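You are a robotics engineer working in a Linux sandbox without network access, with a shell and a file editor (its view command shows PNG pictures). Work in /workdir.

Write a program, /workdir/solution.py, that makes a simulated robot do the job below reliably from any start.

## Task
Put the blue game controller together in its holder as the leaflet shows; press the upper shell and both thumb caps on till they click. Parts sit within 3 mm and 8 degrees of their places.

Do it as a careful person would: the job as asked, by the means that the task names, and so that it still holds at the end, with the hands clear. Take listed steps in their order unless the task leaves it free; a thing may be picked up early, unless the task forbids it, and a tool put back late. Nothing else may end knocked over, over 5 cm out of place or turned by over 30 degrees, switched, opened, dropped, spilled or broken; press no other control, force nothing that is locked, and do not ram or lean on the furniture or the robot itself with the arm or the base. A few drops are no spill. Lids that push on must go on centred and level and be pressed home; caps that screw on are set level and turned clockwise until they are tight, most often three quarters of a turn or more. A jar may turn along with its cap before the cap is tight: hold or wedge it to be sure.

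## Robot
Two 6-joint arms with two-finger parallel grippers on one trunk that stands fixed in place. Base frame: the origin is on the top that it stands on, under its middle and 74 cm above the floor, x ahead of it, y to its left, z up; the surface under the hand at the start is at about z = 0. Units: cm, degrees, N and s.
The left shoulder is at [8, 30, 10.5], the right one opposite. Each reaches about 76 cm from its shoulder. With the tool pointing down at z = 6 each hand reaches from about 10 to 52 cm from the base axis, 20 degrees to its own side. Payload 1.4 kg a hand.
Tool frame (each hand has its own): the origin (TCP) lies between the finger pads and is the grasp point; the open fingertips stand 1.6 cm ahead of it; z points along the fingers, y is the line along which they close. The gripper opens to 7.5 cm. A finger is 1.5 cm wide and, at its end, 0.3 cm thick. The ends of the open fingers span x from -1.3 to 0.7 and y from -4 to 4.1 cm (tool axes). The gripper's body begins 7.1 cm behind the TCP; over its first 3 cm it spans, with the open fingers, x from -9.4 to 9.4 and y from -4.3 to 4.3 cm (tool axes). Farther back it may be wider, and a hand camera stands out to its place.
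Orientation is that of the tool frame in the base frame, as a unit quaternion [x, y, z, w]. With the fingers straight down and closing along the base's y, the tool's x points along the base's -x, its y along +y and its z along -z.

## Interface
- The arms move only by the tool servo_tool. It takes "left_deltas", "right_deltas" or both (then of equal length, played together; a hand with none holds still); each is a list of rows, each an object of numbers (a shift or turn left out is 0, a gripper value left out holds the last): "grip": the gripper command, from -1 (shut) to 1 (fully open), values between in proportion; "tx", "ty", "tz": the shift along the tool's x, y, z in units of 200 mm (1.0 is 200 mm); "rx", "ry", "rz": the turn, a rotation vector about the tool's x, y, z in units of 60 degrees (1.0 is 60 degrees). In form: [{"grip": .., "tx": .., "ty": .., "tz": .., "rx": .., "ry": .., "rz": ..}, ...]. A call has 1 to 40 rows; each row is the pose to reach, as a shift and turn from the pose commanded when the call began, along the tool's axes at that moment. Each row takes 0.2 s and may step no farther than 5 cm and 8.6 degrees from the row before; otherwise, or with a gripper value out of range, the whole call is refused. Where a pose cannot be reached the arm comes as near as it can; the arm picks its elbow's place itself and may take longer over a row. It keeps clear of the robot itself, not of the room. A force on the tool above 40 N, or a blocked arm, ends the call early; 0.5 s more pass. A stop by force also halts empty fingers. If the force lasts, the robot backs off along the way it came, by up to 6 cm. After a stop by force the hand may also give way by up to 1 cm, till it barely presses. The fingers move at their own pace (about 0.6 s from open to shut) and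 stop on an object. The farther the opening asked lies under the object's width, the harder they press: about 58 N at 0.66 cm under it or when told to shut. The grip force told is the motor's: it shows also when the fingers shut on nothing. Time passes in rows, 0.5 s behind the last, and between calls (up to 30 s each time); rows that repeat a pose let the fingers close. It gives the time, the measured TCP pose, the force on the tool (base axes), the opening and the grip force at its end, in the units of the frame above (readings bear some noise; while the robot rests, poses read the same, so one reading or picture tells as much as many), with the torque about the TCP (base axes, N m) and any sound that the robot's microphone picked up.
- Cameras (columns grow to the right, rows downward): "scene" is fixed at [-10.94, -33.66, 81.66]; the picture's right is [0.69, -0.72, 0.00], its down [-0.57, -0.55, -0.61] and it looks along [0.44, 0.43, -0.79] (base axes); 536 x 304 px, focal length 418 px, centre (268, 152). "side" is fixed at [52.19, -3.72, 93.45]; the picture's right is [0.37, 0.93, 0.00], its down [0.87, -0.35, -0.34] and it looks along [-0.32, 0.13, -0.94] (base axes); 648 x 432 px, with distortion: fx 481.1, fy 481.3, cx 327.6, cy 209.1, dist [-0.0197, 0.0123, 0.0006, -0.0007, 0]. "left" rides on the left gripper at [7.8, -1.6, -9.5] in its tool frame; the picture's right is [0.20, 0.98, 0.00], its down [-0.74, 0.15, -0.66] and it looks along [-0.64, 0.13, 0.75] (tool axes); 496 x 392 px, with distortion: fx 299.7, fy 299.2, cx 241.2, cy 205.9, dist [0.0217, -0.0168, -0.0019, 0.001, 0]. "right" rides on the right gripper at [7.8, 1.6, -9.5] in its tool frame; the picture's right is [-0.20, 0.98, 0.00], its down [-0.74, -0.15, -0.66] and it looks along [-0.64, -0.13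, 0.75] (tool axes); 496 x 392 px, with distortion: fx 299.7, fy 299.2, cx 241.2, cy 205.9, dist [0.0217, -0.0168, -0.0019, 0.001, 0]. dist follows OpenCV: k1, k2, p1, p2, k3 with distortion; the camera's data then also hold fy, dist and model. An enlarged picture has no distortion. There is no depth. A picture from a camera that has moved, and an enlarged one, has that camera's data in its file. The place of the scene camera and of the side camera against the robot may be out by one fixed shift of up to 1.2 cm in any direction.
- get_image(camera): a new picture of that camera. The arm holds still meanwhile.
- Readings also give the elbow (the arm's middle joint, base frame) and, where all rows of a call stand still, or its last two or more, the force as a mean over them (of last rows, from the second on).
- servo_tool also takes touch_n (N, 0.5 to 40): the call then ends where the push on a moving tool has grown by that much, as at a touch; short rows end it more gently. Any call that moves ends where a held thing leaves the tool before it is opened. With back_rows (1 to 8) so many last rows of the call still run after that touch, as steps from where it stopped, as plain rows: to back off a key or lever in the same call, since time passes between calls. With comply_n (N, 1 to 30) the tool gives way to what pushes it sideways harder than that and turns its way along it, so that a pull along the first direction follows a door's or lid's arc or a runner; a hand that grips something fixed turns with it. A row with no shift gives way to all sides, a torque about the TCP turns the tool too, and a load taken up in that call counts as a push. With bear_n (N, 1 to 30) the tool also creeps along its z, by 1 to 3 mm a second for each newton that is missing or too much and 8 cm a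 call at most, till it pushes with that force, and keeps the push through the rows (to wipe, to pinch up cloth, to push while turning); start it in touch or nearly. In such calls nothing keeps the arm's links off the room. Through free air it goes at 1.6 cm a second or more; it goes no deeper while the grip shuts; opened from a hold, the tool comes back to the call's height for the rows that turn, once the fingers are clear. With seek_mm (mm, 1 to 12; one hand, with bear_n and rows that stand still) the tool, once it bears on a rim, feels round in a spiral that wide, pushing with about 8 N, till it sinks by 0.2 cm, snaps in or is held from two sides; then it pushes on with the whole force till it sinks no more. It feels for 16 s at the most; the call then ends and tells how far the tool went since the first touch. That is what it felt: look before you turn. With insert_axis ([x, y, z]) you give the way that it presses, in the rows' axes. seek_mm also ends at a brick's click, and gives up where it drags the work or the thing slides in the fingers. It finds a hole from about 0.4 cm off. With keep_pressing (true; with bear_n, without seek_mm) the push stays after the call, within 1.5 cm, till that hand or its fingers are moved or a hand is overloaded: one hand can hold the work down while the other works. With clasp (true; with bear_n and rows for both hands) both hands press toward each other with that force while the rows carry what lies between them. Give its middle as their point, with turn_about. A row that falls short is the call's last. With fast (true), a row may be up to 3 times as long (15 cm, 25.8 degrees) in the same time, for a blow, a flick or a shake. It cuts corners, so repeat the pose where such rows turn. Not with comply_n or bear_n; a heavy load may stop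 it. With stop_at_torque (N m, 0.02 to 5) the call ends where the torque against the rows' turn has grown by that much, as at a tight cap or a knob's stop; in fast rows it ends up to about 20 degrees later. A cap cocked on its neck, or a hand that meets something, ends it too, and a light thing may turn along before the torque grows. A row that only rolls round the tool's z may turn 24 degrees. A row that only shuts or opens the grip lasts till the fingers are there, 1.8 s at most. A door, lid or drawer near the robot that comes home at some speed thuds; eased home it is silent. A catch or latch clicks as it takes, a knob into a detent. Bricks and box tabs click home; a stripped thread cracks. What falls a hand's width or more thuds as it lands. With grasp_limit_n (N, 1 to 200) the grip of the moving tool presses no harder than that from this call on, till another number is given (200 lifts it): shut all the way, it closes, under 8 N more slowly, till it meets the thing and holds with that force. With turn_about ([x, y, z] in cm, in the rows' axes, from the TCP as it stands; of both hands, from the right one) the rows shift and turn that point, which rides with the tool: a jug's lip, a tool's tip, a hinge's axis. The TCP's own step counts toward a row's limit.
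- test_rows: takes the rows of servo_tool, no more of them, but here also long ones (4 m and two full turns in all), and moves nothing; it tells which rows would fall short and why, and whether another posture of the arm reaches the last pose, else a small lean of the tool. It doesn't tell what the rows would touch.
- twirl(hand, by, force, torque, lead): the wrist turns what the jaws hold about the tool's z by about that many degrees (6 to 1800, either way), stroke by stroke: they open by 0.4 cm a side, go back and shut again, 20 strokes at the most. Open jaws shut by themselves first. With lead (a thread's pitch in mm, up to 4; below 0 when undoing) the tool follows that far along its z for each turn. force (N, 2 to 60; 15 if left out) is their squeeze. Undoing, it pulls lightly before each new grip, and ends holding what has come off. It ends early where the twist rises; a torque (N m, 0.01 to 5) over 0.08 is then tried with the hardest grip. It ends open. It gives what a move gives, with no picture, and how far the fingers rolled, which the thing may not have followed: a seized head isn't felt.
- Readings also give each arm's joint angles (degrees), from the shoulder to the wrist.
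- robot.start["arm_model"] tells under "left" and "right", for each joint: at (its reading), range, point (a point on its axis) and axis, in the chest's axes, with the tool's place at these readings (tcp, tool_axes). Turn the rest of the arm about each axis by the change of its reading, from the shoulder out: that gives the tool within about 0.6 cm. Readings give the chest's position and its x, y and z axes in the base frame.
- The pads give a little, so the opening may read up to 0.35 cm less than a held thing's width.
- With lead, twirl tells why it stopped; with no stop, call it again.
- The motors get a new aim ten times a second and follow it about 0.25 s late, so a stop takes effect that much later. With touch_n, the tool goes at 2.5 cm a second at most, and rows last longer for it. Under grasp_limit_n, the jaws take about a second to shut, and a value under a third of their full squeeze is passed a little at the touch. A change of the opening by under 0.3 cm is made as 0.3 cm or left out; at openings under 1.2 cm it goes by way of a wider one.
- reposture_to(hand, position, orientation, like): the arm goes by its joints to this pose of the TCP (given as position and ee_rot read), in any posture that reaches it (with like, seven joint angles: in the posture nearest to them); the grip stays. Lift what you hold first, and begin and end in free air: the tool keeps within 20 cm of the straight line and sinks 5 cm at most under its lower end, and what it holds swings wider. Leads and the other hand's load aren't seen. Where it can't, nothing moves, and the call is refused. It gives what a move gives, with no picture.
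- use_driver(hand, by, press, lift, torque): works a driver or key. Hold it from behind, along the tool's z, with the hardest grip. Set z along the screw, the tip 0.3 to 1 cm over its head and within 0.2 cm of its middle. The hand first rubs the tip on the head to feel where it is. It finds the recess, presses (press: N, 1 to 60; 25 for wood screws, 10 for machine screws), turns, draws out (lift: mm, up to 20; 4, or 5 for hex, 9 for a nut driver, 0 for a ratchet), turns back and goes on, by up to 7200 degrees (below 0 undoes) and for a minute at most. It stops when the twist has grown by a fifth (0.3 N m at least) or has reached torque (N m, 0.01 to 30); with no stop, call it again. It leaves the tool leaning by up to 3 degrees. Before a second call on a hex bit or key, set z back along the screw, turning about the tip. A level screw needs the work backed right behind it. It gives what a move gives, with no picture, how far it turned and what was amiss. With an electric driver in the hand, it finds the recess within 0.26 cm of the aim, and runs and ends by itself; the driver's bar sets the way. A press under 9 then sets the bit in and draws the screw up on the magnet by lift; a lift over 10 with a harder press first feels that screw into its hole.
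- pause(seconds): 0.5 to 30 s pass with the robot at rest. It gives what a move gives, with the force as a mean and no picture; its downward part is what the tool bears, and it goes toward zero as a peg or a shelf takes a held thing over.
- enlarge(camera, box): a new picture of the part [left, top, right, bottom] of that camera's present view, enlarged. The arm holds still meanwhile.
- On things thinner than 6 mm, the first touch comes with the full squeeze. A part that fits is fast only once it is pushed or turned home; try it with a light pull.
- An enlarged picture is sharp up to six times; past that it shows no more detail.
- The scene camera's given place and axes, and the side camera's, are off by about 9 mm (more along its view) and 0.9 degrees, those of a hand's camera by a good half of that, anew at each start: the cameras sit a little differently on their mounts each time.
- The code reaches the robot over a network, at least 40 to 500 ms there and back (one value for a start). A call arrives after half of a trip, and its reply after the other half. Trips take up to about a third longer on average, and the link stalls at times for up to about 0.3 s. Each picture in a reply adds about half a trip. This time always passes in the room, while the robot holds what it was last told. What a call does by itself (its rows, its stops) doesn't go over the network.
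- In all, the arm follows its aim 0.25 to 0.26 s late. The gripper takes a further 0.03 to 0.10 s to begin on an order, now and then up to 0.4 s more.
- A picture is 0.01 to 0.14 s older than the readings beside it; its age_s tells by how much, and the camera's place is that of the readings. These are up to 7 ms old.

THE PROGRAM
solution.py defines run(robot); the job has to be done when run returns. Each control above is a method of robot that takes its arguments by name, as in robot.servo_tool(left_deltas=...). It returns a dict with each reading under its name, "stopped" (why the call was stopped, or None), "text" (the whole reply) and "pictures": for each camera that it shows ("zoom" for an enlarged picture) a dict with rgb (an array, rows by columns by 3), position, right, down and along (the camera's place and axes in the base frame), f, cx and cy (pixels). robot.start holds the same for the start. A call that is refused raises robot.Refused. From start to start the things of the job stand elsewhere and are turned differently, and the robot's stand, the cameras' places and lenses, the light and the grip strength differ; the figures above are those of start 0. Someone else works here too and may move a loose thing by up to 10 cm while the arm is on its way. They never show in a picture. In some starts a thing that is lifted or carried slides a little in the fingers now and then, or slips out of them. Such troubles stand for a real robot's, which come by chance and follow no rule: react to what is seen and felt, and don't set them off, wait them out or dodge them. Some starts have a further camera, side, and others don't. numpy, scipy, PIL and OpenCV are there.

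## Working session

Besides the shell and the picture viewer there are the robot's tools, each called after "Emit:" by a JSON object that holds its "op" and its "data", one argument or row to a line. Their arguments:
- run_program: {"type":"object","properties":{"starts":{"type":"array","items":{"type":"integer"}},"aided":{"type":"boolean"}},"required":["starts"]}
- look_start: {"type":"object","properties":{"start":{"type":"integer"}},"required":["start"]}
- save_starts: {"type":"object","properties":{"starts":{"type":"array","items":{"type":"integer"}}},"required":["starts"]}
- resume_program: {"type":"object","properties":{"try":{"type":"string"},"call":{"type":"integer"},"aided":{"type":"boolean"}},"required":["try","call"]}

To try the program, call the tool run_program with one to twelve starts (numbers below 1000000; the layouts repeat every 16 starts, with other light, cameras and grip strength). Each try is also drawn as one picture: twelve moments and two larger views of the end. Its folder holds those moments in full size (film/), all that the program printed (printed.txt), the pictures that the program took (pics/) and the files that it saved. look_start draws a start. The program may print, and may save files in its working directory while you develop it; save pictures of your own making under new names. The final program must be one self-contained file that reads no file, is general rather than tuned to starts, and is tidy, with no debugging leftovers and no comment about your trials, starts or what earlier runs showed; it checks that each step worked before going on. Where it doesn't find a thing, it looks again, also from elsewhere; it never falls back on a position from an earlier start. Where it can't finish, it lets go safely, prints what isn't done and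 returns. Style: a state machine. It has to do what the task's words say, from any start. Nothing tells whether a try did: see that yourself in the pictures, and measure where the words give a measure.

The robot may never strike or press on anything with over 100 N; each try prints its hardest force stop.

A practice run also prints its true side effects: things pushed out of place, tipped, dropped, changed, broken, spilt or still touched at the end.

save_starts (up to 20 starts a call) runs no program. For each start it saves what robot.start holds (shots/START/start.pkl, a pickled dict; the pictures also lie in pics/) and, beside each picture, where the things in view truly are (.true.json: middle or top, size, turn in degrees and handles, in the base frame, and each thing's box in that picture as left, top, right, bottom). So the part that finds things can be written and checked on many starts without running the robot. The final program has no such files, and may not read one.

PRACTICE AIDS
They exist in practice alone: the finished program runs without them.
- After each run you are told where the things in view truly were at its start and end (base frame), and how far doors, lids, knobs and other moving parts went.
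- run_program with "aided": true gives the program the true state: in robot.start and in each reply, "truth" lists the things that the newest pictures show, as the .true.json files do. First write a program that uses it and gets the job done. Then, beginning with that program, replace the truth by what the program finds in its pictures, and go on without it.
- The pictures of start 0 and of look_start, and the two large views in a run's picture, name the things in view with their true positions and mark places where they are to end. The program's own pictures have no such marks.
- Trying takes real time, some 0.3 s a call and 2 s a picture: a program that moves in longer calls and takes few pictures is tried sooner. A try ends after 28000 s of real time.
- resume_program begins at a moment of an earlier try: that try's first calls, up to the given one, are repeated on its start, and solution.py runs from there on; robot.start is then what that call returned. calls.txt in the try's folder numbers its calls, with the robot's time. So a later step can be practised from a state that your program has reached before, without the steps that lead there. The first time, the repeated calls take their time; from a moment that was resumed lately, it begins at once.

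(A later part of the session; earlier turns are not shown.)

```bash
cd /workdir && cat src/h_bench.py
```

```text
# ---------------------------------------------------------------- the bench and what lies on it

CELL, CLUTTER_HEIGHT = 0.5, 3.2
CELLS = np.stack(np.meshgrid(np.arange(-10, 72, CELL), np.arange(-55, 90, CELL), [0.0], indexing="ij"), -1)[:, :, 0]
EMPTY_HOLDER = joined([(PLATE, np.eye(4)), (LOWER_SHELL, np.eye(4))])
FACING_YAW = -90.0


def at_cells(grid, points):
    index = np.round((points[..., :2] - CELLS[0, 0, :2]) / CELL).astype(int)
    return grid[tuple(np.moveaxis(np.clip(index, 0, np.array(grid.shape) - 1), -1, 0))]


def in_sight(view, cells, solids, slant):
    """Which cells a view shows, at less than `slant` degrees from straight above."""
    pixels, depth = view.project(cells)
    eye = view.pose[:3, 3]
    shown = view.holds(pixels, 4) & (depth > 1)
    shown &= np.linalg.norm(cells[..., :2] - eye[:2], axis=-1) < eye[2] * np.tan(np.radians(slant))
    for solid in solids:
        shown[shown] = ~solid.hides(eye, cells[shown], 0.4)
    return shown


class TopView:
    """A view laid out on the table's cells, with its colours told against the table's."""

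    def __init__(self, view, shown):
        colours = opponent(view.sample(view.project(CELLS)[0]))
        greenest = np.quantile(colours[shown, 1], 0.6)
        table = np.median(colours[shown & (colours[..., 1] <= greenest)], axis=0)
        light, red, yellow = np.moveaxis(colours - table, -1, 0)
        self.view, self.shown = view, shown
        grey = (red > 0.08) & (yellow > -0.3)
        self.tints = {"warm": (red > 0.25) & (yellow > 0.3), "blue": yellow < -0.3,
                      "green": (red < -0.11) & (yellow > -0.2), "light": grey & (light > 0.15),
                      "dark": grey & (light < -0.22) & (yellow < 0.2)}
        self.bare = (np.hypot(red, yellow) < 0.11) & (light < 0.3) & ~self.tints["dark"]

    def blobs(self, tint, height):
        """Middle, area and length of each patch of a tint, for things of about this height."""
        mask = ndimage.binary_closing(self.tints[tint] & self.shown, np.ones((3, 3)))
        labels, count = ndimage.label(mask, np.ones((3, 3)))
        for label in range(1, count + 1):
            cells = CELLS[labels == label]
            middle = self.view.on_plane(self.view.project(cells.mean(0))[0], height)[0]
            yield middle, len(cells) * CELL ** 2, 2 * np.linalg.norm(cells - cells.mean(0), axis=1).max()


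class Clutter:
    """The cells on which something stands, as one obstacle."""

    def __init__(self, taken):
        self.distance = ndimage.distance_transform_edt(~taken) * CELL

    def gaps(self, points):
        return np.maximum(at_cells(self.distance, points), points[..., 2] - CLUTTER_HEIGHT)


class Bench:
    """What is known about the holder, the parts and the table round them."""

    def __init__(self, link):
        self.left, self.right = Hand(link, "left"), Hand(link, "right")
        self.cameras = [Camera(link, name) for name in ("scene", "side") if name in link.start["pictures"]]
        self.parts = controller_parts()
        self.shell, self.built = self.parts[0], {"lower shell"}
        self.free, self.taken = np.zeros((2, *CELLS.shape[:2]), bool)
        self.holder = self.leaflet = self.relief = self.furniture = self.table = None

    # ------------------------------------------------ the holder

    def find_holder(self, camera):
        """Look for the lower shell on its plate."""
        view = camera.look()
        shown = in_sight(view, CELLS, [], 72) & (np.abs(CELLS[..., 0] - 30) < 25) & (np.abs(CELLS[..., 1] - 10) < 50)
        if shown.sum() < 400:
            return False
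        fits = [best_fit(camera.look(middle, 28), EMPTY_HOLDER, [flat(*middle[:2], 0, FACING_YAW + yaw) for yaw in range(-30, 31, 5)],
                         3.0, (1, 1, *camera.doubt, 6), camera.in_front())
                for middle, area, _ in TopView(view, shown).blobs("blue", RIM) if area > 30]
        best = max(fits, key=lambda fit: fit.score, default=None)
        if best is not None and best.score > 0.3:
            self.put_holder(flat(*best.pose[:2, 3], 0, yaw_of(best.pose)))
        return self.holder is not None

    def put_holder(self, T):
        self.holder, self.furniture = T, furniture(T, self.leaflet)
        local = apply(inv(T), CELLS)
        self.table = (local[..., 0] > -31.5) & (np.abs(local[..., 1] + 3) < 40)
        self.table &= np.all([solid.gaps(CELLS) > 0 for solid in self.furniture], axis=0)
        self.relief = Relief(self.assembly()[0], T)

    def find_leaflet(self, hand):
        """See how the leaflet stands behind the holder."""
        guesses = [self.holder @ flat(0, LEAFLET_SETBACK, 0, yaw) for yaw in range(-6, 7, 2)]
        fit = best_fit(hand.look(), leaflet_mesh(), guesses, 6.0, (2, 2, 0.2, 1, 1, 3), hand.in_front())
        if fit.score > 0.45 and fit.doubt[:2].max() < 0.6:
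            self.leaflet = flat(*fit.pose[:2, 3], 0, yaw_of(fit.pose))
            self.put_holder(self.holder)

    def set_built(self, part, built):
        """Note whether a part is in its seat.  The lower shell takes along what is built into it."""
        self.built = self.built | {part.name} if built else self.built - {part.name}
        self.relief, part.pose = Relief(self.assembly()[0], self.holder), None
        self.shell.mesh = shell_with(self.contents())

    def contents(self):
        return [part for part in self.parts[1:] if part.name in self.built]

    def exposed(self):
        """The built parts that nothing covers or holds fast: the lower shell, then the others from the top down."""
        inside = [part for part in self.contents()[::-1] if part.name != "battery" or "board" not in self.built]
        if "lower shell" not in self.built:
            return []
        return [self.shell] if "upper shell" in self.built else [self.shell, *inside]

    def overlook(self, yaw):
        """A tool pose from which the hand camera shows the whole holder."""
        return self.holder @ flat(0, 0, 13, yaw - FACING_YAW) @ DOWN

    def over_holder(self, point, margin=0.0):
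        return bounds(PLATE, self.holder).gaps(np.r_[point[:2], -2.0]) < margin

    def assembly(self, names=None):
        """The named things in the holder (or else all of them) as one mesh, and the others as placed meshes."""
        things = {"plate": (PLATE, np.eye(4))}
        if "lower shell" in self.built:
            things["lower shell"] = LOWER_SHELL, np.eye(4)
            things.update({part.name: (part.mesh, part.seat) for part in self.contents()})
        names = [name for name in names or () if name in things] or list(things)
        return (joined([things[name] for name in names]),
                [(mesh, self.holder @ T) for name, (mesh, T) in things.items() if name not in names])

    def assembly_height(self):
        return self.assembly()[0].points[:, 2].max()

    def sight_holder(self, camera, view, radius):
        """Fit the holder, if the view shows it."""
        corners = apply(self.holder, OUTLINE @ np.eye(2, 3))
        if in_sight(view, corners, self.blinds(camera), 66).mean() < 0.5:
            return None
        mesh, front = self.assembly()[0], camera.in_front()
        guess = sweep(view, mesh, [self.holder @ flat(yaw=yaw) for yaw in (-6, -3, 0, 3, 6)], radius, front)
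        if not guess:
            return None
        fit = close_fit([view], mesh, guess[0][1], (1, 1, *camera.doubt, 4), front)
        return fit if fit.score > 0.42 else None

    # ------------------------------------------------ the parts

    def blinds(self, camera):
        """Solids that hide the table from a camera."""
        return self.furniture + (gripper_solids(camera.pose, camera.opening) if isinstance(camera, Hand) else [])

    def surroundings(self, camera, view, point):
        """The placed meshes that a view may show round a part at a point."""
        holder = self.assembly()[0], self.holder
        if self.over_holder(point, 0.5):
            return camera.in_front() + [backdrop(view, *holder)]
        return camera.in_front() + [holder] * int(self.over_holder(point, 5.0))

    def lies_flat(self, part, T, leeway=1.0):
        on_table = T[2, 3] < 0.75 * leeway or not part.broad
        return tilt_of(T) < 5.5 * leeway and on_table and not self.over_holder(apply(T, part.middle))

    @staticmethod
    def slack(camera, part, tilt=None):
        """How far a part may seem to be off.  A small one that stands on the table tells little of the hand's tilt."""
        spin = 0.01 if part.round else 6
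        if tilt is not None:
            return 1, 1, 0.1 * tilt, tilt, tilt, spin
        return 1, 1, camera.doubt[0], *(camera.doubt[1:] if part.broad else np.maximum(camera.doubt[1:] - 1.2, 0.1)), spin

    def locate(self, camera, view, part, near, radius):
        """Fit a part within a radius of a point: upright, or else leaning on something or tipped over."""
        others, place = self.surroundings(camera, view, near), flat(*near[:2], self.relief.height(near))
        upright = best_fit(view, part.mesh, [place @ T for T in part.upright], radius, self.slack(camera, part), others)
        on_table = not self.over_holder(near)
        if on_table and (upright.likeness > 0.65 or not (part.broad or part.fallen)):
            return upright
        middle = apply(upright.pose, part.middle)
        guesses = [flat(*middle[:2], place[2, 3]) @ part.resting(upright.pose[:3, :3] @ turn((x, y, 0)))
                   for x, y in itertools.product((-14, 0, 14), repeat=2)]
        fits = [best_fit(view, part.mesh, guesses, 1.0, self.slack(camera, part, 8), others)]
        if part.fallen and part.tipped:
            fits.append(best_fit(view, part.mesh, [place @ T for T in part.tipped], radius, self.slack(camera, part, 8), others, 5))
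        if part.pose is not None and not self.lies_flat(part, part.pose):
            fits.append(best_fit(view, part.mesh, [part.pose], radius / 2, self.slack(camera, part, 8), others))
        askew = max(fits, key=lambda fit: fit.likeness)
        better = askew.likeness > upright.likeness + 0.06 * on_table and not self.lies_flat(part, askew.pose)
        return askew if better else upright

    def missing(self):
        """The parts that aren't known to lie anywhere; of two that look alike only the first."""
        unknown = [part for part in self.parts if part.name not in self.built and part.pose is None]
        return [part for k, part in enumerate(unknown) if all(part.mesh is not other.mesh for other in unknown[:k])]

    def lose(self, part, seen_at=None):
        """Note that a part may now lie anywhere and anyhow."""
        part.pose = seen_at
        for other in self.parts:
            other.fallen |= other.mesh is part.mesh

    def search(self, camera):
        """Look for the missing parts on the table in a camera's view."""
        view = camera.look()
        holder = self.sight_holder(camera, view, 5.0)
        if holder is not None:
            camera.anchor(holder, self.holder)
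            view.pose = self.holder @ inv(holder.pose) @ view.pose
        shown = in_sight(view, CELLS, self.blinds(camera) + [bounds(PLATE, self.holder)], 66) & self.table
        if shown.sum() < 200:
            return
        top = TopView(view, shown)
        for tint in top.tints:
            for middle, area, length in top.blobs(tint, 1.0):
                parts = [part for part in self.missing() if part.tint == tint and length < 25
                         and 1 / (1 + part.fallen) <= area / part.areas[0] and area / part.areas[1] <= 1 + part.fallen]
                known = [apply(part.pose, part.middle) for part in self.lying() if part.tint == tint]
                if parts and all(norm(point[:2] - middle[:2]) > 2.0 for point in known):
                    size = max(norm(part.size) for part in parts)
                    self.identify(camera, parts, middle, 1.0 + max(size / 8, (length - size) / 2))
        self.chart(camera, view)

    def search_holder(self, camera, part, first):
        """Look over the holder bit by bit for a part that has fallen on it, beginning near a point."""
        span = 4.0 if part.broad else 2.5
        spots = apply(self.holder, [(x, y, 1.5) for x in np.linspace(span - 10, 10 - span, round(10 / span))
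                                    for y in np.linspace(span - 6.5, 6.5 - span, round(6.5 / span))])
        fits = []
        for spot in sorted(spots, key=lambda spot: norm(spot - first)):
            fit = self.locate(camera, camera.look(spot, norm(part.size) + 2 * span), part, spot, span)
            if part.shown_by(fit) and not self.is_built(part, fit.pose):
                fits.append(fit)
                if fit.likeness > 0.62:
                    break
        if fits:
            self.found(part, max(fits, key=lambda fit: fit.likeness).pose)

    def found(self, part, T):
        """Note where a part lies.  Seen from afar, it may seem to float or to be sunk in the table."""
        low = apply(T, part.outline)[:, 2].min()
        part.pose = flat(*T[:2, 3], 0, yaw_of(T)) if self.lies_flat(part, T) else raised(T, max(-low, 0.0))

    def is_built(self, part, T):
        """Whether what has been taken for a part is really a like one in its seat."""
        return any(other.name in self.built and other.resembles(part)
                   and norm((apply(self.holder @ other.seat, other.middle) - apply(T, part.middle))[:2]) < 1.2
                   for other in self.parts)

    def identify(self, camera, parts, middle, radius):
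        """Take a closer look at a blob that may be one of some parts."""
        view = camera.look(middle, max(norm(part.size) for part in parts) + 2 * radius)
        rivals = [part for part in self.parts if part.name not in self.built
                  and (part in parts or part.resembles(parts[0]) and part.mesh is not parts[0].mesh)]
        fit, part = max(((self.locate(camera, view, part, middle, radius), part) for part in rivals),
                        key=lambda pair: pair[0].likeness)
        if part in parts and part.shown_by(fit):
            self.found(part, fit.pose)

    def lying_on(self, part):
        """A part that lies on top of this one, if any."""
        points = apply(part.pose, part.outline)
        return next((other for other in self.lying(part)
                     if apply(other.pose, other.outline)[:, 2].mean() > points[:, 2].mean() + 0.5
                     and (bounds(other.mesh, other.pose).gaps(points) < -0.4).mean() > 0.08), None)

    def lying(self, but=None):
        return [part for part in self.parts if part.pose is not None and part is not but]

    # ------------------------------------------------ room on the table

    def things(self, but=None):
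        """Solids round the holder and the parts."""
        shell = block(self.holder, (*OUTLINE.min(0), -5), (*OUTLINE.max(0), self.assembly_height()))
        return [bounds(PLATE, self.holder), shell] + [bounds(part.mesh, part.pose) for part in self.lying(but)]

    def chart(self, camera, view, held=()):
        """Note which cells a hand's view shows bare and which taken by things that aren't known."""
        shown = in_sight(view, CELLS, self.blinds(camera) + self.things() + list(held), 58) & self.table
        if isinstance(camera, Hand) and shown.sum() > 200:
            bare = ndimage.binary_closing(TopView(view, shown).bare | ~shown, border_value=1)
            self.free[shown], self.taken[shown] = bare[shown], ~bare[shown]

    def covered_by(self, part):
        return np.zeros_like(self.free) if part.pose is None else bounds(part.mesh, part.pose).gaps(CELLS) < 1.2

    def room(self, hand, part=None):
        """The obstacles for a hand: the fixed ones, and the loose ones too if it is to handle a part."""
        loose = []
        if part is not None:
            loose = self.things(part)[2:] + [self.relief, Clutter(self.taken & ~self.covered_by(part) | ~self.table)]
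        return Room(hand, self.right if hand is self.left else self.left, self.furniture, loose)

    def elbow_room(self, part, free, own_place):
        """For each cell, the distance to the nearest one that isn't free for the part."""
        free = np.where(self.covered_by(part), own_place, free) & self.table
        free &= np.all([thing.gaps(CELLS) > 0 for thing in self.things(part)], axis=0)
        return ndimage.distance_transform_edt(ndimage.binary_closing(free)) * CELL

    def viewpoint(self, unseen):
        """The hand and pose that show the most of the unseen cells, and all the cells that they show."""
        cells, options = CELLS[unseen][::8], []
        for hand in (self.left, self.right):
            room = self.room(hand)
            for (radius, height, pitch), bearing, roll in itertools.product(
                    ((14, 12, 5), (24, 12, 0), (34, 12, 0), (44, 12, 0), (24, 20, 18), (34, 20, 18)),
                    range(-80, 81, 16), (-105, -70, -35, 0, 35, 70, 105)):
                T = room.waypoint(radius, bearing, 0, height) @ pose(rotation=turn((0, -pitch, 0)) @ turn((0, 0, roll)))
                T = T @ pose(rotation=turn((0, 15 * (abs(roll) > 60), 0)))
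                options.append((self.shows(hand, T, cells).sum() * (1.0 if hand is self.left else 0.6), hand, T, room))
        for gain, hand, T, room in sorted(options, key=lambda option: -option[0]):
            if gain > 12 and room.cost(T, FULL_OPENING, 0.0) < 5 and room.route(T, FULL_OPENING):
                return hand, T, self.shows(hand, T, CELLS)
        return None

    def shows(self, hand, T, cells):
        hand.lens.pose = T @ hand.mount
        blinds = self.furniture[:2] + [bounds(LOWER_SHELL, raised(self.holder, 1.0))] + gripper_solids(T, FULL_OPENING)
        return in_sight(hand.lens, cells, blinds, 55)

    def work_area(self, extra=0.0):
        """The cells within reach on which parts may lie: in front of the robot, from the side wall to the next station."""
        reach = np.min([np.linalg.norm(CELLS[..., :2] - hand.arm.base, axis=-1) for hand in (self.left, self.right)], 0)
        station = (apply(inv(self.holder), CELLS)[..., 0] < 40 + extra) & (CELLS[..., 0] > 8 - extra)
        return self.table & station & (reach > 7) & (reach < 60)
```

```bash
cd /workdir && ./lg 048_start104 2>/dev/null | grep -n -i -E "gone|isn't|not found" | head; cat lg lgc; ls runs/048_start104 | head; wc -l runs/048_start104/log.txt
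```

```text
186:[506 935s] PRINT right thumb cap: the right thumb cap has gone from under the hand
193:[521 961s] PRINT right thumb cap: the right thumb cap isn't where it was seen
204:[616 1102s] PRINT right thumb cap: the right thumb cap isn't where it was seen
208:[723 1257s] PRINT right thumb cap: not found
#!/bin/bash
# lg RUN [pattern to drop]
grep -v "${2:-#}" /workdir/runs/$1*/log.txt | sed 's/ err .*//; s/  */ /g' | cut -c1-${3:-190}
#!/bin/bash
# lgc RUN from to [width]
awk -F'[][ ]' -v a=$2 -v b=$3 '{c=$2+0} c>=a && c<=b' /workdir/runs/$1*/log.txt | sed 's/ err .*//; s/  */ /g' | cut -c1-${4:-200}
calls.txt
ck
f
film
film.png
log.txt
pics
printed.txt
solution.py
start.pkl
610 runs/048_start104/log.txt
```

View /workdir/runs/048_start104/film.png

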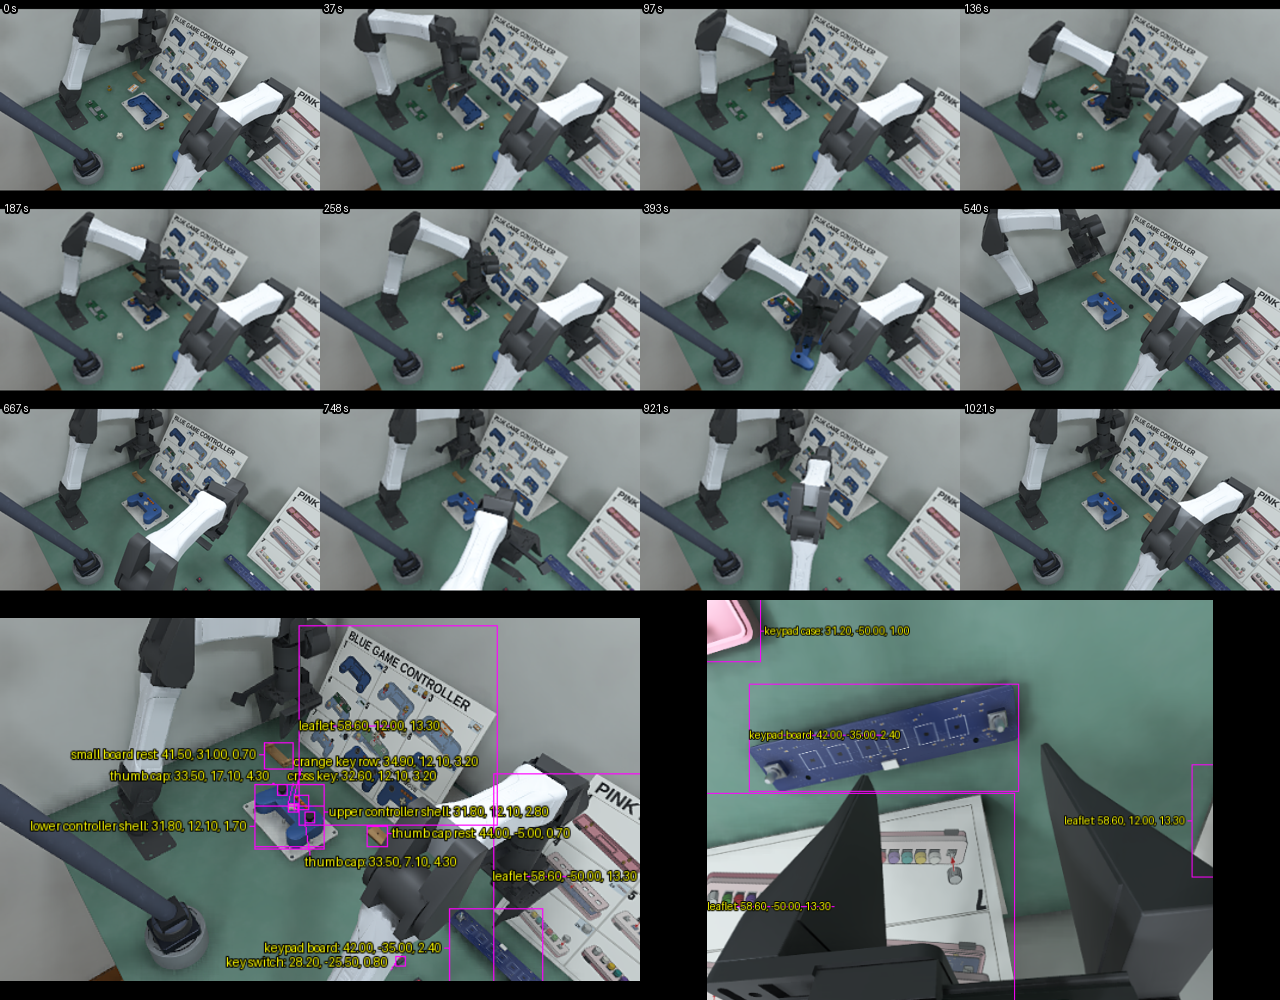

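```bash
cd /workdir && ./lgc 048_start104 480 770 170 | awk 'NR<=170'
```

```text
[482 898s] #213 anchor_at_guides assembly score 0.74 n 569 at [31.46 11.57 0.06] yaw -89.8 tilt 0.1 moved [-0.05 0.06 0.06 0.14 -0.03 -0.03] 
[482 899s] #214 examine left thumb cap score 0.58 n 223 at [33.36 16.51 3.3 ] yaw -89.8 tilt 0.2 moved [ 0. -0.01 -0.09 0.06 0.19 -0. ] 
[482 899s] reckoned off [-0.01 -0. -0.08] shift [-0.01 0. 0.02]
[482 899s] == press left thumb cap (t 0)
[494 919s] SAYS ['heard: snap']
[496 924s] bore 21.0
[496 924s] == inspect left thumb cap (t 518)
[499 928s] #215 anchor_at_guides assembly score 0.75 n 544 at [31.49 11.5 0.01] yaw -89.7 tilt 0.1 moved [-0.02 -0.01 0.01 0.05 -0.05 0.07] 
[499 929s] #216 examine left thumb cap score 0.61 n 218 at [33.42 16.51 3.15] yaw -89.8 tilt 0.4 moved [ 0.06 -0. -0.24 0.23 -0.26 0. ] 
[499 929s] reckoned off [ 0. 0.02 -0.15] shift [-0.05 0.02 0.1 ]
[499 929s] == next_part left thumb cap (t 0)
[499 929s] == plan right thumb cap (t 0)
[499 930s] move left right thumb cap cost 1.0 (60, 2.0, [0.0, 0.0]) open 3.6 tool yaw -105 tilt 0 from [44.15 10.95 0. ] tilt 0 spot None 
[499 930s] == approach right thumb cap (t 0)
[502 933s] #217 locate left thumb cap score 0.70 n 156 at [43.86 10.52 -0.28] yaw -0.0 tilt 0.0 moved [-0.06 -0.12 -0.28 -0.01 0. -0. ] left
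[503 934s] move left right thumb cap cost -1.5 (60, 2.0, [0.0, 0.0]) open 3.6 tool yaw -105 tilt 0 from [44. 10.73 0. ] tilt 0 spot None AT
[504 934s] == come_down right thumb cap (t 0)
[506 935s] #219 come_down left thumb cap score 0.05 n 350 at [44.04 10.28 0.02] yaw -165.0 tilt 0.0 moved [ 0.03 -0.45 0.02 -0. -0. -0. ] 
[506 935s] PRINT right thumb cap: the right thumb cap has gone from under the hand
[506 935s] == recover right thumb cap (t 0)
[508 936s] == plan right thumb cap (t 529)
[508 936s] == search right thumb cap (t 529)
[511 938s] #221 locate left thumb cap score 0.18 n 204 at [41.69 5.87 -0.31] yaw -0.0 tilt 0.0 moved [-0.07 -0.23 -0.31 -0. 0. -0. ] left
[514 947s] #223 sight_holder assembly score 0.76 n 344 at [31.65 12.17 0.63] yaw -89.9 tilt 0.2 moved [-0.15 0.45 0.63 0.05 0.23 -0.14] 
[515 948s] #225 locate left thumb cap score 0.22 n 150 at [41.5 6.6 0.06] yaw 0.0 tilt 0.0 moved [-0.02 0.12 0.06 -0. 0. 0. ] left
[516 953s] #227 sight_holder assembly score 0.85 n 128 at [29.51 12.87 -0.42] yaw -89.6 tilt 0.5 moved [ 0.09 0.23 -0.42 -0.34 0.43 0.11] 
[517 954s] #229 locate left thumb cap score 0.25 n 69 at [40.44 33.22 0.03] yaw -0.0 tilt 0.0 moved [ 0.02 -0.05 0.03 0. 0. -0. ] scene
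[518 955s] #230 locate left thumb cap score 0.40 n 71 at [41.2 5.61 -0.07] yaw 0.0 tilt 0.0 moved [-0. -0.02 -0.07 0. -0. 0. ] scene
[518 956s] == plan right thumb cap (t 0)
[518 958s] move left right thumb cap cost 1.0 (60, 2.0, [0.0, 0.0]) open 3.6 tool yaw -120 tilt 0 from [41.2 5.61 0. ] tilt 0 spot None 
[518 958s] == approach right thumb cap (t 0)
[521 961s] #231 locate left thumb cap score 0.16 n 159 at [41.41 5.76 -0.5 ] yaw -0.0 tilt 0.0 moved [ 0.01 -0.11 -0.5 0. -0. -0. ] left
[521 961s] PRINT right thumb cap: the right thumb cap isn't where it was seen
[521 961s] == recover right thumb cap (t 0)
[521 961s] == plan right thumb cap (t 0)
[521 961s] == search right thumb cap (t 0)
[522 964s] #232 sight_holder assembly score 0.48 n 252 at [30.54 12.63 0.25] yaw -89.8 tilt 0.4 moved [-0. -0.19 0.25 0.4 0.01 -0.07] 
[523 966s] #234 locate left thumb cap score 0.29 n 115 at [ -8.16 -10.34 -0.06] yaw 0.0 tilt 0.0 moved [-0.06 -0.01 -0.06 0. -0. 0. ] side
[524 967s] #235 locate left thumb cap score 0.17 n 169 at [ 38.77 -14.72 0. ] yaw -0.0 tilt 0.0 moved [ 0.02 -0.03 0. -0. 0. -0. ] side
[527 977s] #236 sight_holder assembly score 0.74 n 308 at [30.94 10.86 0.11] yaw -89.8 tilt 0.9 moved [ 0.01 0.14 0.11 -0.87 -0.19 -0.02] 
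[528 979s] #238 locate left thumb cap score 0.21 n 201 at [ 27.87 -24.79 -0.01] yaw -0.0 tilt 0.0 moved [ 0.03 0.03 -0.01 -0. 0.01 -0. ] left
[529 980s] #239 locate left thumb cap score 0.27 n 150 at [41.07 6. 0.13] yaw 0.0 tilt 0.0 moved [-0.16 0.02 0.13 -0. 0.01 0. ] left
[530 980s] #240 locate left thumb cap score 0.16 n 144 at [ 42.75 -26.15 0. ] yaw 0.0 tilt 0.0 moved [ 0. 0.01 0. -0. 0. 0. ] left
[533 988s] #242 sight_holder assembly score 0.79 n 343 at [31.42 12.37 -0.66] yaw -89.9 tilt 1.2 moved [ 0.1 -0.41 -0.66 0.75 0.97 -0.13] 
[534 989s] #244 locate left thumb cap score 0.14 n 136 at [39.98 28.48 0. ] yaw 0.0 tilt 0.0 moved [-0.14 -0.13 0. -0. 0. 0. ] left
[535 990s] #245 locate left thumb cap score 0.26 n 126 at [40.89 7.19 -0.04] yaw -0.0 tilt 0.0 moved [ 0.03 0.01 -0.04 0. 0. -0. ] left
[538 997s] #247 sight_holder assembly score 0.71 n 486 at [30.72 10.71 0.04] yaw -89.9 tilt 1.5 moved [ 0.05 0.07 0.04 -1.51 0.1 -0.16] 
[539 999s] #249 locate left thumb cap score 0.13 n 133 at [ 9.7 -19.37 -0. ] yaw 0.0 tilt 0.0 moved [ 0.07 0.05 -0. 0. 0. 0. ] left
[540 999s] #250 locate left thumb cap score 0.21 n 116 at [ 32.96 -39.5 -0. ] yaw -0.0 tilt 0.0 moved [ 0. -0. -0. -0.01 -0. -0. ] left
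[541 1000s] #251 locate left thumb cap score 0.18 n 169 at [41.23 6.29 -0.01] yaw 0.0 tilt 0.0 moved [-0.13 0.1 -0.01 -0. 0. 0. ] left
[542 1001s] #252 locate left thumb cap score 0.20 n 115 at [ 42.16 -43.3 0.02] yaw -0.0 tilt 0.0 moved [ 0. 0.02 0.02 -0. -0. -0. ] left
[543 1002s] #253 locate left thumb cap score 0.20 n 145 at [ 42.67 -25.85 -0. ] yaw 0.0 tilt 0.0 moved [ 0.01 0.01 -0. -0.01 -0. 0. ] left
[549 1011s] #256 locate left thumb cap score 0.13 n 197 at [ 9.04 -22.77 -0.08] yaw 0.0 tilt 0.0 moved [ 0.03 0.02 -0.08 -0. 0. 0. ] right
[550 1012s] #257 locate left thumb cap score 0.21 n 233 at [ 22.84 -31.13 -0.17] yaw 0.0 tilt 0.0 moved [-0.04 -0.07 -0.17 0.01 0. 0. ] right
[551 1013s] #258 locate left thumb cap score 0.20 n 218 at [ 28.44 -26.14 -0.03] yaw 0.0 tilt 0.0 moved [ 0.06 -0.03 -0.03 0. 0. 0. ] right
[552 1014s] #259 locate left thumb cap score 0.17 n 251 at [ 28.69 -36.01 -0.31] yaw -0.0 tilt 0.0 moved [-0.03 -0.06 -0.31 -0. -0. -0. ] right
[553 1014s] #260 locate left thumb cap score 0.19 n 184 at [ 41.17 -36.22 0.12] yaw -0.0 tilt 0.0 moved [-0.07 -0.06 0.12 -0. 0. -0. ] right
[554 1015s] #261 locate left thumb cap score 0.22 n 178 at [ 43.43 -26.52 -0.29] yaw -0.0 tilt 0.0 moved [ 0.56 0.1 -0.29 -0. -0. -0. ] right
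[555 1016s] #262 locate left thumb cap score 0.09 n 131 at [ 66.98 -13.88 -0.02] yaw 0.0 tilt 0.0 moved [ 0.03 -0.04 -0.02 -0. -0. 0. ] right
[560 1025s] #264 sight_holder assembly score 0.75 n 355 at [31.53 11.78 0.38] yaw -90.0 tilt 0.7 moved [-0.48 -0.06 0.38 0.38 -0.61 -0.25] 
[563 1032s] #267 sight_holder assembly score 0.74 n 235 at [31.73 12.79 -0.31] yaw -89.2 tilt 0.7 moved [ 0.17 0.02 -0.31 -0.29 0.59 0.53] 
[566 1039s] #270 sight_holder assembly score 0.76 n 408 at [30.14 10.78 0.26] yaw -90.1 tilt 0.6 moved [-0.36 -0.06 0.26 -0.47 -0.36 -0.36] 
[567 1040s] #272 locate left thumb cap score 0.27 n 103 at [ 27.52 -24.62 -0.07] yaw 0.0 tilt 0.0 moved [-0.28 0.38 -0.07 -0. 0.01 0. ] left
[568 1041s] #273 locate left thumb cap score 0.27 n 86 at [ 40.4 -25.95 -0.02] yaw -0.0 tilt 0.0 moved [ 0.07 -0.02 -0.02 -0.01 -0. -0. ] left
[574 1049s] #276 locate left thumb cap score 0.12 n 158 at [ 21.93 -48.51 0.12] yaw -0.0 tilt 0.0 moved [-0.12 -0.08 0.12 0. -0. -0. ] right
[575 1050s] #277 locate left thumb cap score 0.07 n 244 at [ 21.41 -39.14 0.01] yaw -0.0 tilt 0.0 moved [-0.02 0.22 0.01 -0. -0. -0. ] right
[576 1050s] #278 locate left thumb cap score 0.10 n 252 at [ 29.1 -44.87 0.35] yaw 0.0 tilt 0.0 moved [-0.02 0.15 0.35 -0. -0. 0. ] right
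[580 1056s] #281 locate left thumb cap score 0.10 n 269 at [ 29.42 -41.86 0.09] yaw -0.0 tilt 0.0 moved [ 0.02 0.05 0.09 -0. -0.01 -0. ] right
[581 1057s] #282 locate left thumb cap score 0.16 n 256 at [ 29.78 -40.93 -0.21] yaw 0.0 tilt 0.0 moved [ 0.02 -0.05 -0.21 -0. 0. 0. ] right
[582 1057s] #283 locate left thumb cap score 0.15 n 260 at [ 42.09 -26.66 -0.3 ] yaw 0.0 tilt 0.0 moved [ 0.2 -0. -0.3 -0. 0. 0. ] right
[587 1066s] #285 sight_holder assembly score 0.77 n 325 at [31.55 12.6 0.04] yaw -89.5 tilt 0.9 moved [-0.11 0.18 0.04 0.42 0.77 0.28] 
[588 1067s] #287 locate left thumb cap score 0.23 n 151 at [41.49 6.52 -0.01] yaw 0.0 tilt 0.0 moved [ 0.01 0.01 -0.01 -0.01 -0.01 0. ] left
[589 1068s] #288 locate left thumb cap score 0.15 n 137 at [42.95 -0.7 -0.01] yaw -0.0 tilt 0.0 moved [ 0.01 0.03 -0.01 -0. -0. -0. ] left
[592 1077s] #290 sight_holder assembly score 0.70 n 182 at [31.62 11.72 -0.55] yaw -89.2 tilt 0.8 moved [ 0.2 -0.12 -0.55 -0.79 -0.13 0.53] 
[598 1084s] #294 locate left thumb cap score 0.26 n 95 at [ 43.36 -26.16 -0.02] yaw 0.0 tilt 0.0 moved [ 0.16 0.06 -0.02 0. -0. 0. ] right
[599 1085s] #295 locate left thumb cap score 0.10 n 266 at [42.62 -1.96 0.05] yaw 0.0 tilt 0.0 moved [ 0. 0.02 0.05 0. -0.02 0. ] right
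[600 1087s] #297 sight_holder assembly score 0.87 n 127 at [31.6 11.63 -0.2 ] yaw -90.1 tilt 0.0 moved [ 0.09 0.12 -0.2 0. 0.01 -0.35] 
[601 1088s] #299 locate left thumb cap score 0.16 n 63 at [-8.25 25.6 -0.01] yaw -0.0 tilt 0.0 moved [ 0.1 0.12 -0.01 0. 0. -0. ] scene
[602 1088s] #300 locate left thumb cap score 0.10 n 104 at [ 23.75 -16.49 -0.01] yaw -0.0 tilt 0.0 moved [ 0. -0.12 -0.01 0. 0. -0. ] scene
[603 1089s] #301 locate left thumb cap score 0.32 n 107 at [ 28.13 -25.81 0.15] yaw -0.0 tilt 0.0 moved [-0.06 -0.06 0.15 0. 0. -0. ] scene
[604 1089s] #302 locate left thumb cap score 0.16 n 86 at [ 41.41 -13.99 0.03] yaw -0.0 tilt 0.0 moved [-0.06 0.02 0.03 0. 0. -0. ] scene
[605 1090s] #303 locate left thumb cap score 0.28 n 98 at [ 42.6 -26.72 0.49] yaw 0.0 tilt 0.0 moved [ 0.02 0.05 0.49 0. -0. 0. ] scene
[606 1090s] #304 locate left thumb cap score 0.45 n 69 at [41.4 5.85 -0.24] yaw -0.0 tilt 0.0 moved [ 0.15 0.18 -0.24 0. 0. -0. ] scene
[606 1090s] == plan right thumb cap (t 0)
[606 1090s] == review right thumb cap (t 0)
[613 1095s] #305 anchor_at_guides assembly score 0.80 n 264 at [31.28 10.92 0.27] yaw -90.4 tilt 0.7 moved [-0.23 -0.58 0.27 0.53 -0.39 -0.6 ] 
[613 1097s] #306 examine lower shell score 0.71 n 528 at [31.5 11.58 0.59] yaw -89.5 tilt 0.5 moved [-0.01 0.07 -0.01 -0.13 0.45 0.26] 
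[613 1097s] reckoned off [ 0. 0.08 -0.01] shift [-0. -0. 0.]
[613 1097s] == next_part right thumb cap (t 0)
[613 1097s] == plan right thumb cap (t 0)
[613 1098s] move left right thumb cap cost 1.0 (60, 2.0, [0.0, 0.0]) open 3.6 tool yaw -120 tilt 0 from [41.4 5.85 0. ] tilt 0 spot None 
[613 1098s] == approach right thumb cap (t 0)
[616 1102s] #307 locate left thumb cap score 0.15 n 160 at [41.72 6.31 -0.31] yaw -0.0 tilt 0.0 moved [-0.07 -0.07 -0.31 0. -0. -0. ] left
[616 1102s] PRINT right thumb cap: the right thumb cap isn't where it was seen
[616 1102s] == recover right thumb cap (t 0)
[616 1102s] == plan right thumb cap (t 0)
[616 1102s] == search right thumb cap (t 0)
[619 1103s] #309 locate left thumb cap score 0.12 n 240 at [41.75 6.15 -0.46] yaw -0.0 tilt 0.0 moved [ 0.04 -0.03 -0.46 0. -0. -0. ] left
[622 1110s] #311 sight_holder assembly score 0.71 n 497 at [31.45 11.3 0.05] yaw -89.8 tilt 0.6 moved [-0.04 0.04 0.05 -0.57 -0.02 -0.05] 
[623 1112s] #313 locate left thumb cap score 0.21 n 102 at [ 40.87 -26.09 -0.01] yaw -0.0 tilt 0.0 moved [ 0.3 0.09 -0.01 -0. -0. -0. ] left
[624 1112s] #314 locate left thumb cap score 0.17 n 188 at [41.38 6.49 0.01] yaw -0.0 tilt 0.0 moved [-0.01 0. 0.01 -0.01 -0. -0. ] left
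[627 1121s] #316 sight_holder assembly score 0.70 n 630 at [31.68 11.82 0.46] yaw -89.1 tilt 0.5 moved [ 0.18 -0.17 0.46 -0.15 -0.52 0.66] 
[628 1122s] #318 locate left thumb cap score 0.15 n 232 at [41.42 5.95 0.01] yaw 0.0 tilt 0.0 moved [0. 0.02 0.01 0. 0. 0. ] left
[629 1126s] #320 sight_holder assembly score 0.86 n 130 at [31.52 11.55 -0.04] yaw -89.6 tilt 0.2 moved [ 0.01 0.05 -0.04 -0.08 0.18 0.14] 
[630 1127s] #322 locate left thumb cap score 0.44 n 77 at [41.32 5.71 -0.11] yaw 0.0 tilt 0.0 moved [ 0.05 0.07 -0.11 0. -0. 0. ] scene
[631 1129s] #323 sight_holder assembly score 0.78 n 245 at [31.57 11.38 0.18] yaw -89.7 tilt 0.5 moved [ 0.06 -0.12 0.18 -0.3 -0.36 0.06] 
[632 1131s] #325 locate left thumb cap score 0.28 n 114 at [ -8.4 -10.16 0.18] yaw 0.0 tilt 0.0 moved [-0.04 0.02 0.18 -0. -0. 0. ] side
[633 1131s] #326 locate left thumb cap score 0.18 n 165 at [ 38.58 -14.72 -0.19] yaw 0.0 tilt 0.0 moved [-0.06 0.06 -0.19 -0. -0. 0. ] side
[634 1132s] #327 locate left thumb cap score 0.36 n 131 at [41.54 5.74 -0.11] yaw 0.0 tilt 0.0 moved [-0.06 0.05 -0.11 -0.01 -0. 0. ] side
[637 1139s] #328 sight_holder assembly score 0.73 n 298 at [31.02 11.09 -0.09] yaw -90.6 tilt 0.3 moved [-0.07 0.03 -0.09 0.14 0.31 -0.82] 
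[638 1140s] #330 locate left thumb cap score 0.23 n 197 at [ 27.62 -24.65 -0.01] yaw 0.0 tilt 0.0 moved [-0.03 0.03 -0.01 -0. 0.01 0. ] left
[639 1141s] #331 locate left thumb cap score 0.21 n 152 at [ 40.43 -27.6 0.01] yaw -0.0 tilt 0.0 moved [ 0. 0.07 0.01 -0. 0. -0. ] left
[640 1142s] #332 locate left thumb cap score 0.25 n 149 at [41.06 6.07 0.08] yaw 0.0 tilt 0.0 moved [-0.12 0.01 0.08 0. 0.01 0. ] left
[641 1142s] #333 locate left thumb cap score 0.20 n 152 at [ 40.41 -26.19 -0.01] yaw -0.0 tilt 0.0 moved [ 0.03 -0.24 -0.01 0. -0. -0. ] left
[644 1149s] #335 sight_holder assembly score 0.78 n 337 at [31.64 12.49 -0.7 ] yaw -89.4 tilt 1.2 moved [ 0.11 -0.57 -0.7 0.61 1.05 0.34] 
[645 1150s] #337 locate left thumb cap score 0.15 n 140 at [40.01 28.48 0.01] yaw 0.0 tilt 0.0 moved [-0.09 -0.13 0.01 -0. -0. 0. ] left
[646 1151s] #338 locate left thumb cap score 0.26 n 132 at [40.9 7.15 -0.05] yaw -0.0 tilt 0.0 moved [ 0.04 -0.01 -0.05 0. 0.01 -0. ] left
[649 1158s] #340 sight_holder assembly score 0.71 n 491 at [30.74 10.69 0.11] yaw -89.9 tilt 1.4 moved [ 0.07 0.05 0.11 -1.38 -0.05 -0.15] 
[650 1159s] #342 locate left thumb cap score 0.10 n 123 at [ 9.31 -25.32 0.01] yaw -0.0 tilt 0.0 moved [-0. -0.24 0.01 -0. -0. -0. ] left
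[651 1160s] #343 locate left thumb cap score 0.21 n 118 at [ 32.95 -39.16 -0. ] yaw 0.0 tilt 0.0 moved [-0. 0.29 -0. 0. -0. 0. ] left
[652 1160s] #344 locate left thumb cap score 0.19 n 148 at [41.26 6.26 -0.01] yaw -0.0 tilt 0.0 moved [-0.12 0.15 -0.01 -0.01 -0.02 -0. ] left
[653 1161s] #345 locate left thumb cap score 0.20 n 127 at [ 42.16 -43.28 0.01] yaw 0.0 tilt 0.0 moved [ 0.01 0.06 0.01 -0. -0. 0. ] left
[654 1162s] #346 locate left thumb cap score 0.19 n 142 at [ 42.66 -25.8 -0.01] yaw -0.0 tilt 0.0 moved [-0.01 -0.07 -0.01 -0.01 0. -0. ] left
[660 1171s] #349 locate left thumb cap score 0.16 n 163 at [ 8.85 -22.85 0.02] yaw 0.0 tilt 0.0 moved [-0.02 -0.03 0.02 -0. 0. 0. ] right
[661 1171s] #350 locate left thumb cap score 0.20 n 235 at [ 22.79 -31.14 -0.1 ] yaw 0.0 tilt 0.0 moved [-0.02 -0.04 -0.1 0.01 0. 0. ] right
[662 1172s] #351 locate left thumb cap score 0.19 n 220 at [ 28.4 -26.15 -0.03] yaw 0.0 tilt 0.0 moved [ 0.08 -0.04 -0.03 -0. -0.01 0. ] right
[663 1172s] #352 locate left thumb cap score 0.20 n 190 at [ 41.34 -35.43 0.04] yaw 0.0 tilt 0.0 moved [-0.01 0.08 0.04 0. 0.01 0. ] right
[664 1173s] #353 locate left thumb cap score 0.21 n 178 at [ 43.23 -26.63 -0.01] yaw -0.0 tilt 0.0 moved [-0. 0. -0.01 0. 0. -0. ] right
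[665 1174s] #354 locate left thumb cap score 0.09 n 122 at [ 66.87 -14.32 -0.01] yaw 0.0 tilt 0.0 moved [-0.01 -0.04 -0.01 -0. -0. 0. ] right
[670 1183s] #356 sight_holder assembly score 0.75 n 354 at [31.53 11.8 0.36] yaw -90.0 tilt 0.8 moved [-0.48 -0.03 0.36 0.41 -0.64 -0.27] 
[673 1189s] #359 sight_holder assembly score 0.72 n 246 at [31.62 12.62 -0.22] yaw -89.4 tilt 0.8 moved [ 0.03 0.09 -0.22 -0.46 0.69 0.34] 
[676 1197s] #362 sight_holder assembly score 0.78 n 409 at [30.33 10.83 0.28] yaw -89.8 tilt 0.7 moved [-0.17 -0.02 0.28 -0.64 -0.37 -0.09] 
[677 1198s] #364 locate left thumb cap score 0.25 n 104 at [ 27.91 -24.96 0. ] yaw 0.0 tilt 0.0 moved [ 0.11 -0.14 0. -0. 0. 0. ] left
[678 1199s] #365 locate left thumb cap score 0.27 n 88 at [ 40.5 -25.87 -0.03] yaw -0.0 tilt 0.0 moved [ 0.07 -0.09 -0.03 -0. -0.01 -0. ] left
[679 1199s] #366 locate left thumb cap score 0.16 n 108 at [41.71 -7.91 -0. ] yaw -0.0 tilt 0.0 moved [ 0.16 -0.11 -0. -0. 0. -0. ] left
[685 1207s] #369 locate left thumb cap score 0.10 n 147 at [ 21.86 -48.54 0.13] yaw -0.0 tilt 0.0 moved [ 0.06 -0.01 0.13 0. 0. -0. ] right
[686 1209s] #370 locate left thumb cap score 0.06 n 222 at [ 21.41 -39.39 -0.36] yaw 0.0 tilt 0.0 moved [-0.01 0.03 -0.36 0. 0. 0. ] right
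[687 1209s] #371 locate left thumb cap score 0.09 n 273 at [ 29.15 -45.01 0.02] yaw -0.0 tilt 0.0 moved [ 0.06 -0.2 0.02 0. 0.01 -0. ] right
[691 1215s] #374 locate left thumb cap score 0.10 n 263 at [ 29.41 -41.76 0.22] yaw -0.0 tilt 0.0 moved [ 0. 0.16 0.22 0. -0.01 -0. ] right
[692 1216s] #375 locate left thumb cap score 0.17 n 209 at [ 33.17 -40.79 -0.14] yaw -0.0 tilt 0.0 moved [ 0.04 -0.01 -0.14 -0.01 -0. -0. ] right
[693 1217s] #376 locate left thumb cap score 0.16 n 177 at [ 42.82 -44.2 -0.11] yaw -0.0 tilt 0.0 moved [ 0.05 -0.07 -0.11 -0. 0. -0. ] right
[698 1225s] #378 sight_holder assembly score 0.75 n 323 at [31.47 12.59 -0.05] yaw -89.8 tilt 0.8 moved [ 0.04 0.08 -0.05 0.49 0.68 -0.07] 
[699 1226s] #380 locate left thumb cap score 0.24 n 152 at [41.45 6.61 -0.01] yaw 0.0 tilt 0.0 moved [-0.02 0.06 -0.01 -0. 0. 0. ] left
[700 1227s] #381 locate left thumb cap score 0.16 n 134 at [42.96 -0.67 -0.02] yaw 0.0 tilt 0.0 moved [ 0. -0. -0.02 -0. 0. 0. ] left
[703 1235s] #383 sight_holder assembly score 0.70 n 190 at [31.6 11.72 -0.51] yaw -89.1 tilt 0.8 moved [ 0.17 -0.11 -0.51 -0.8 0.05 0.62] 
[709 1243s] #387 locate left thumb cap score 0.15 n 169 at [ 42.34 -29.4 0.06] yaw 0.0 tilt 0.0 moved [ 0.03 0.03 0.06 -0. -0. 0. ] right
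[710 1243s] #388 locate left thumb cap score 0.18 n 177 at [ 42.27 -27.61 0.27] yaw 0.0 tilt 0.0 moved [-0.13 0.16 0.27 -0. -0. 0. ] right
[711 1244s] #389 locate left thumb cap score 0.08 n 255 at [42.6 -3.89 -0.13] yaw 0.0 tilt 0.0 moved [ 0.09 0. -0.13 -0. -0.01 0. ] right
[712 1245s] #391 sight_holder assembly score 0.86 n 128 at [31.52 11.51 -0.02] yaw -89.6 tilt 0.1 moved [ 0.01 -0. -0.02 0.1 0.09 0.14] 
[713 1246s] #393 locate left thumb cap score 0.16 n 67 at [-5.15 18.04 -0. ] yaw -0.0 tilt 0.0 moved [ 0.27 0.07 -0. -0. 0. -0. ] scene
[714 1247s] #394 locate left thumb cap score 0.13 n 104 at [ 23.04 -18.35 -0.15] yaw 0.0 tilt 0.0 moved [ 0.21 0.19 -0.15 -0. -0. 0. ] scene
[715 1248s] #395 locate left thumb cap score 0.32 n 112 at [ 28.01 -25.8 -0.02] yaw 0.0 tilt 0.0 moved [-0.01 -0.04 -0.02 -0. -0. 0. ] scene
[716 1250s] #396 locate left thumb cap score 0.14 n 90 at [ 38.76 -17.01 -0.05] yaw 0.0 tilt 0.0 moved [ 0.06 -0.16 -0.05 0. -0. 0. ] scene
[717 1250s] #397 locate left thumb cap score 0.48 n 76 at [41.35 5.76 -0.14] yaw 0.0 tilt 0.0 moved [ 0.08 0.11 -0.14 0. -0. 0. ] scene
[718 1251s] #398 locate left thumb cap score 0.14 n 77 at [ 65.28 -11.92 0.01] yaw 0.0 tilt 0.0 moved [ 0.02 -0.06 0.01 -0. 0. 0. ] scene
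[719 1253s] #399 sight_holder assembly score 0.84 n 243 at [31.51 11.54 -0.02] yaw -89.7 tilt 0.1 moved [-0. 0.03 -0.02 0.02 -0.08 0.04] 
[720 1255s] #401 locate left thumb cap score 0.24 n 120 at [ -8.95 -11.46 -0.02] yaw 0.0 tilt 0.0 moved [ 0.2 0.04 -0.02 0.01 -0. 0. ] side
[721 1255s] #402 locate left thumb cap score 0.27 n 172 at [ 22.14 -25.91 -0.23] yaw 0.0 tilt 0.0 moved [-0.11 0.05 -0.23 0. -0. 0. ] side
[722 1256s] #403 locate left thumb cap score 0.38 n 132 at [41.58 5.61 0.06] yaw 0.0 tilt 0.0 moved [ 0.02 -0.04 0.06 -0.01 -0.01 0. ] side
[723 1257s] #404 locate left thumb cap score 0.21 n 103 at [41.6 34.14 -0.16] yaw -0.0 tilt 0.0 moved [-0. -0.13 -0.16 -0. -0. -0. ] side
[723 1257s] PRINT right thumb cap: not found
[723 1257s] == recover right thumb cap (t 0)
[723 1257s] == plan right thumb cap (t 0)
[723 1257s] == search right thumb cap (t 0)
[726 1261s] #406 locate left thumb cap score 0.24 n 175 at [ 42.25 -28.91 1.4 ] yaw 1.4 tilt 68.3 moved [-0.38 0.54 0.86 0.31 0.78 1.92] right
[727 1266s] #407 locate left thumb cap score 0.18 n 178 at [ 43.32 -26.05 0.01] yaw -0.0 tilt 0.0 moved [ 0.09 -0.01 0.01 -0. 0. -0. ] right
[728 1272s] #408 locate left thumb cap score 0.09 n 243 at [42.55 -3.85 -0.2 ] yaw 0.0 tilt 0.0 moved [ 0.03 0.09 -0.2 0. -0. 0. ] right
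[729 1278s] #409 locate left thumb cap score 0.24 n 225 at [46.9 -6.64 0.61] yaw 91.9 tilt 64.8 moved [-0.04 -0.27 0.07 -1.09 -3.21 2.7 ] right
[735 1287s] #412 locate left thumb cap score 0.41 n 44 at [ 4.62 -42.13 0.12] yaw -76.9 tilt 30.9 moved [-0.5 0.3 -0.25 5. 11.29 5.7 ] left
[736 1290s] #413 locate left thumb cap score 0.42 n 92 at [ 21.02 -37.73 0.07] yaw -0.2 tilt 7.0 moved [ 0.07 -0.57 -0.07 -7.25 -1.62 -0.4 ] left
```

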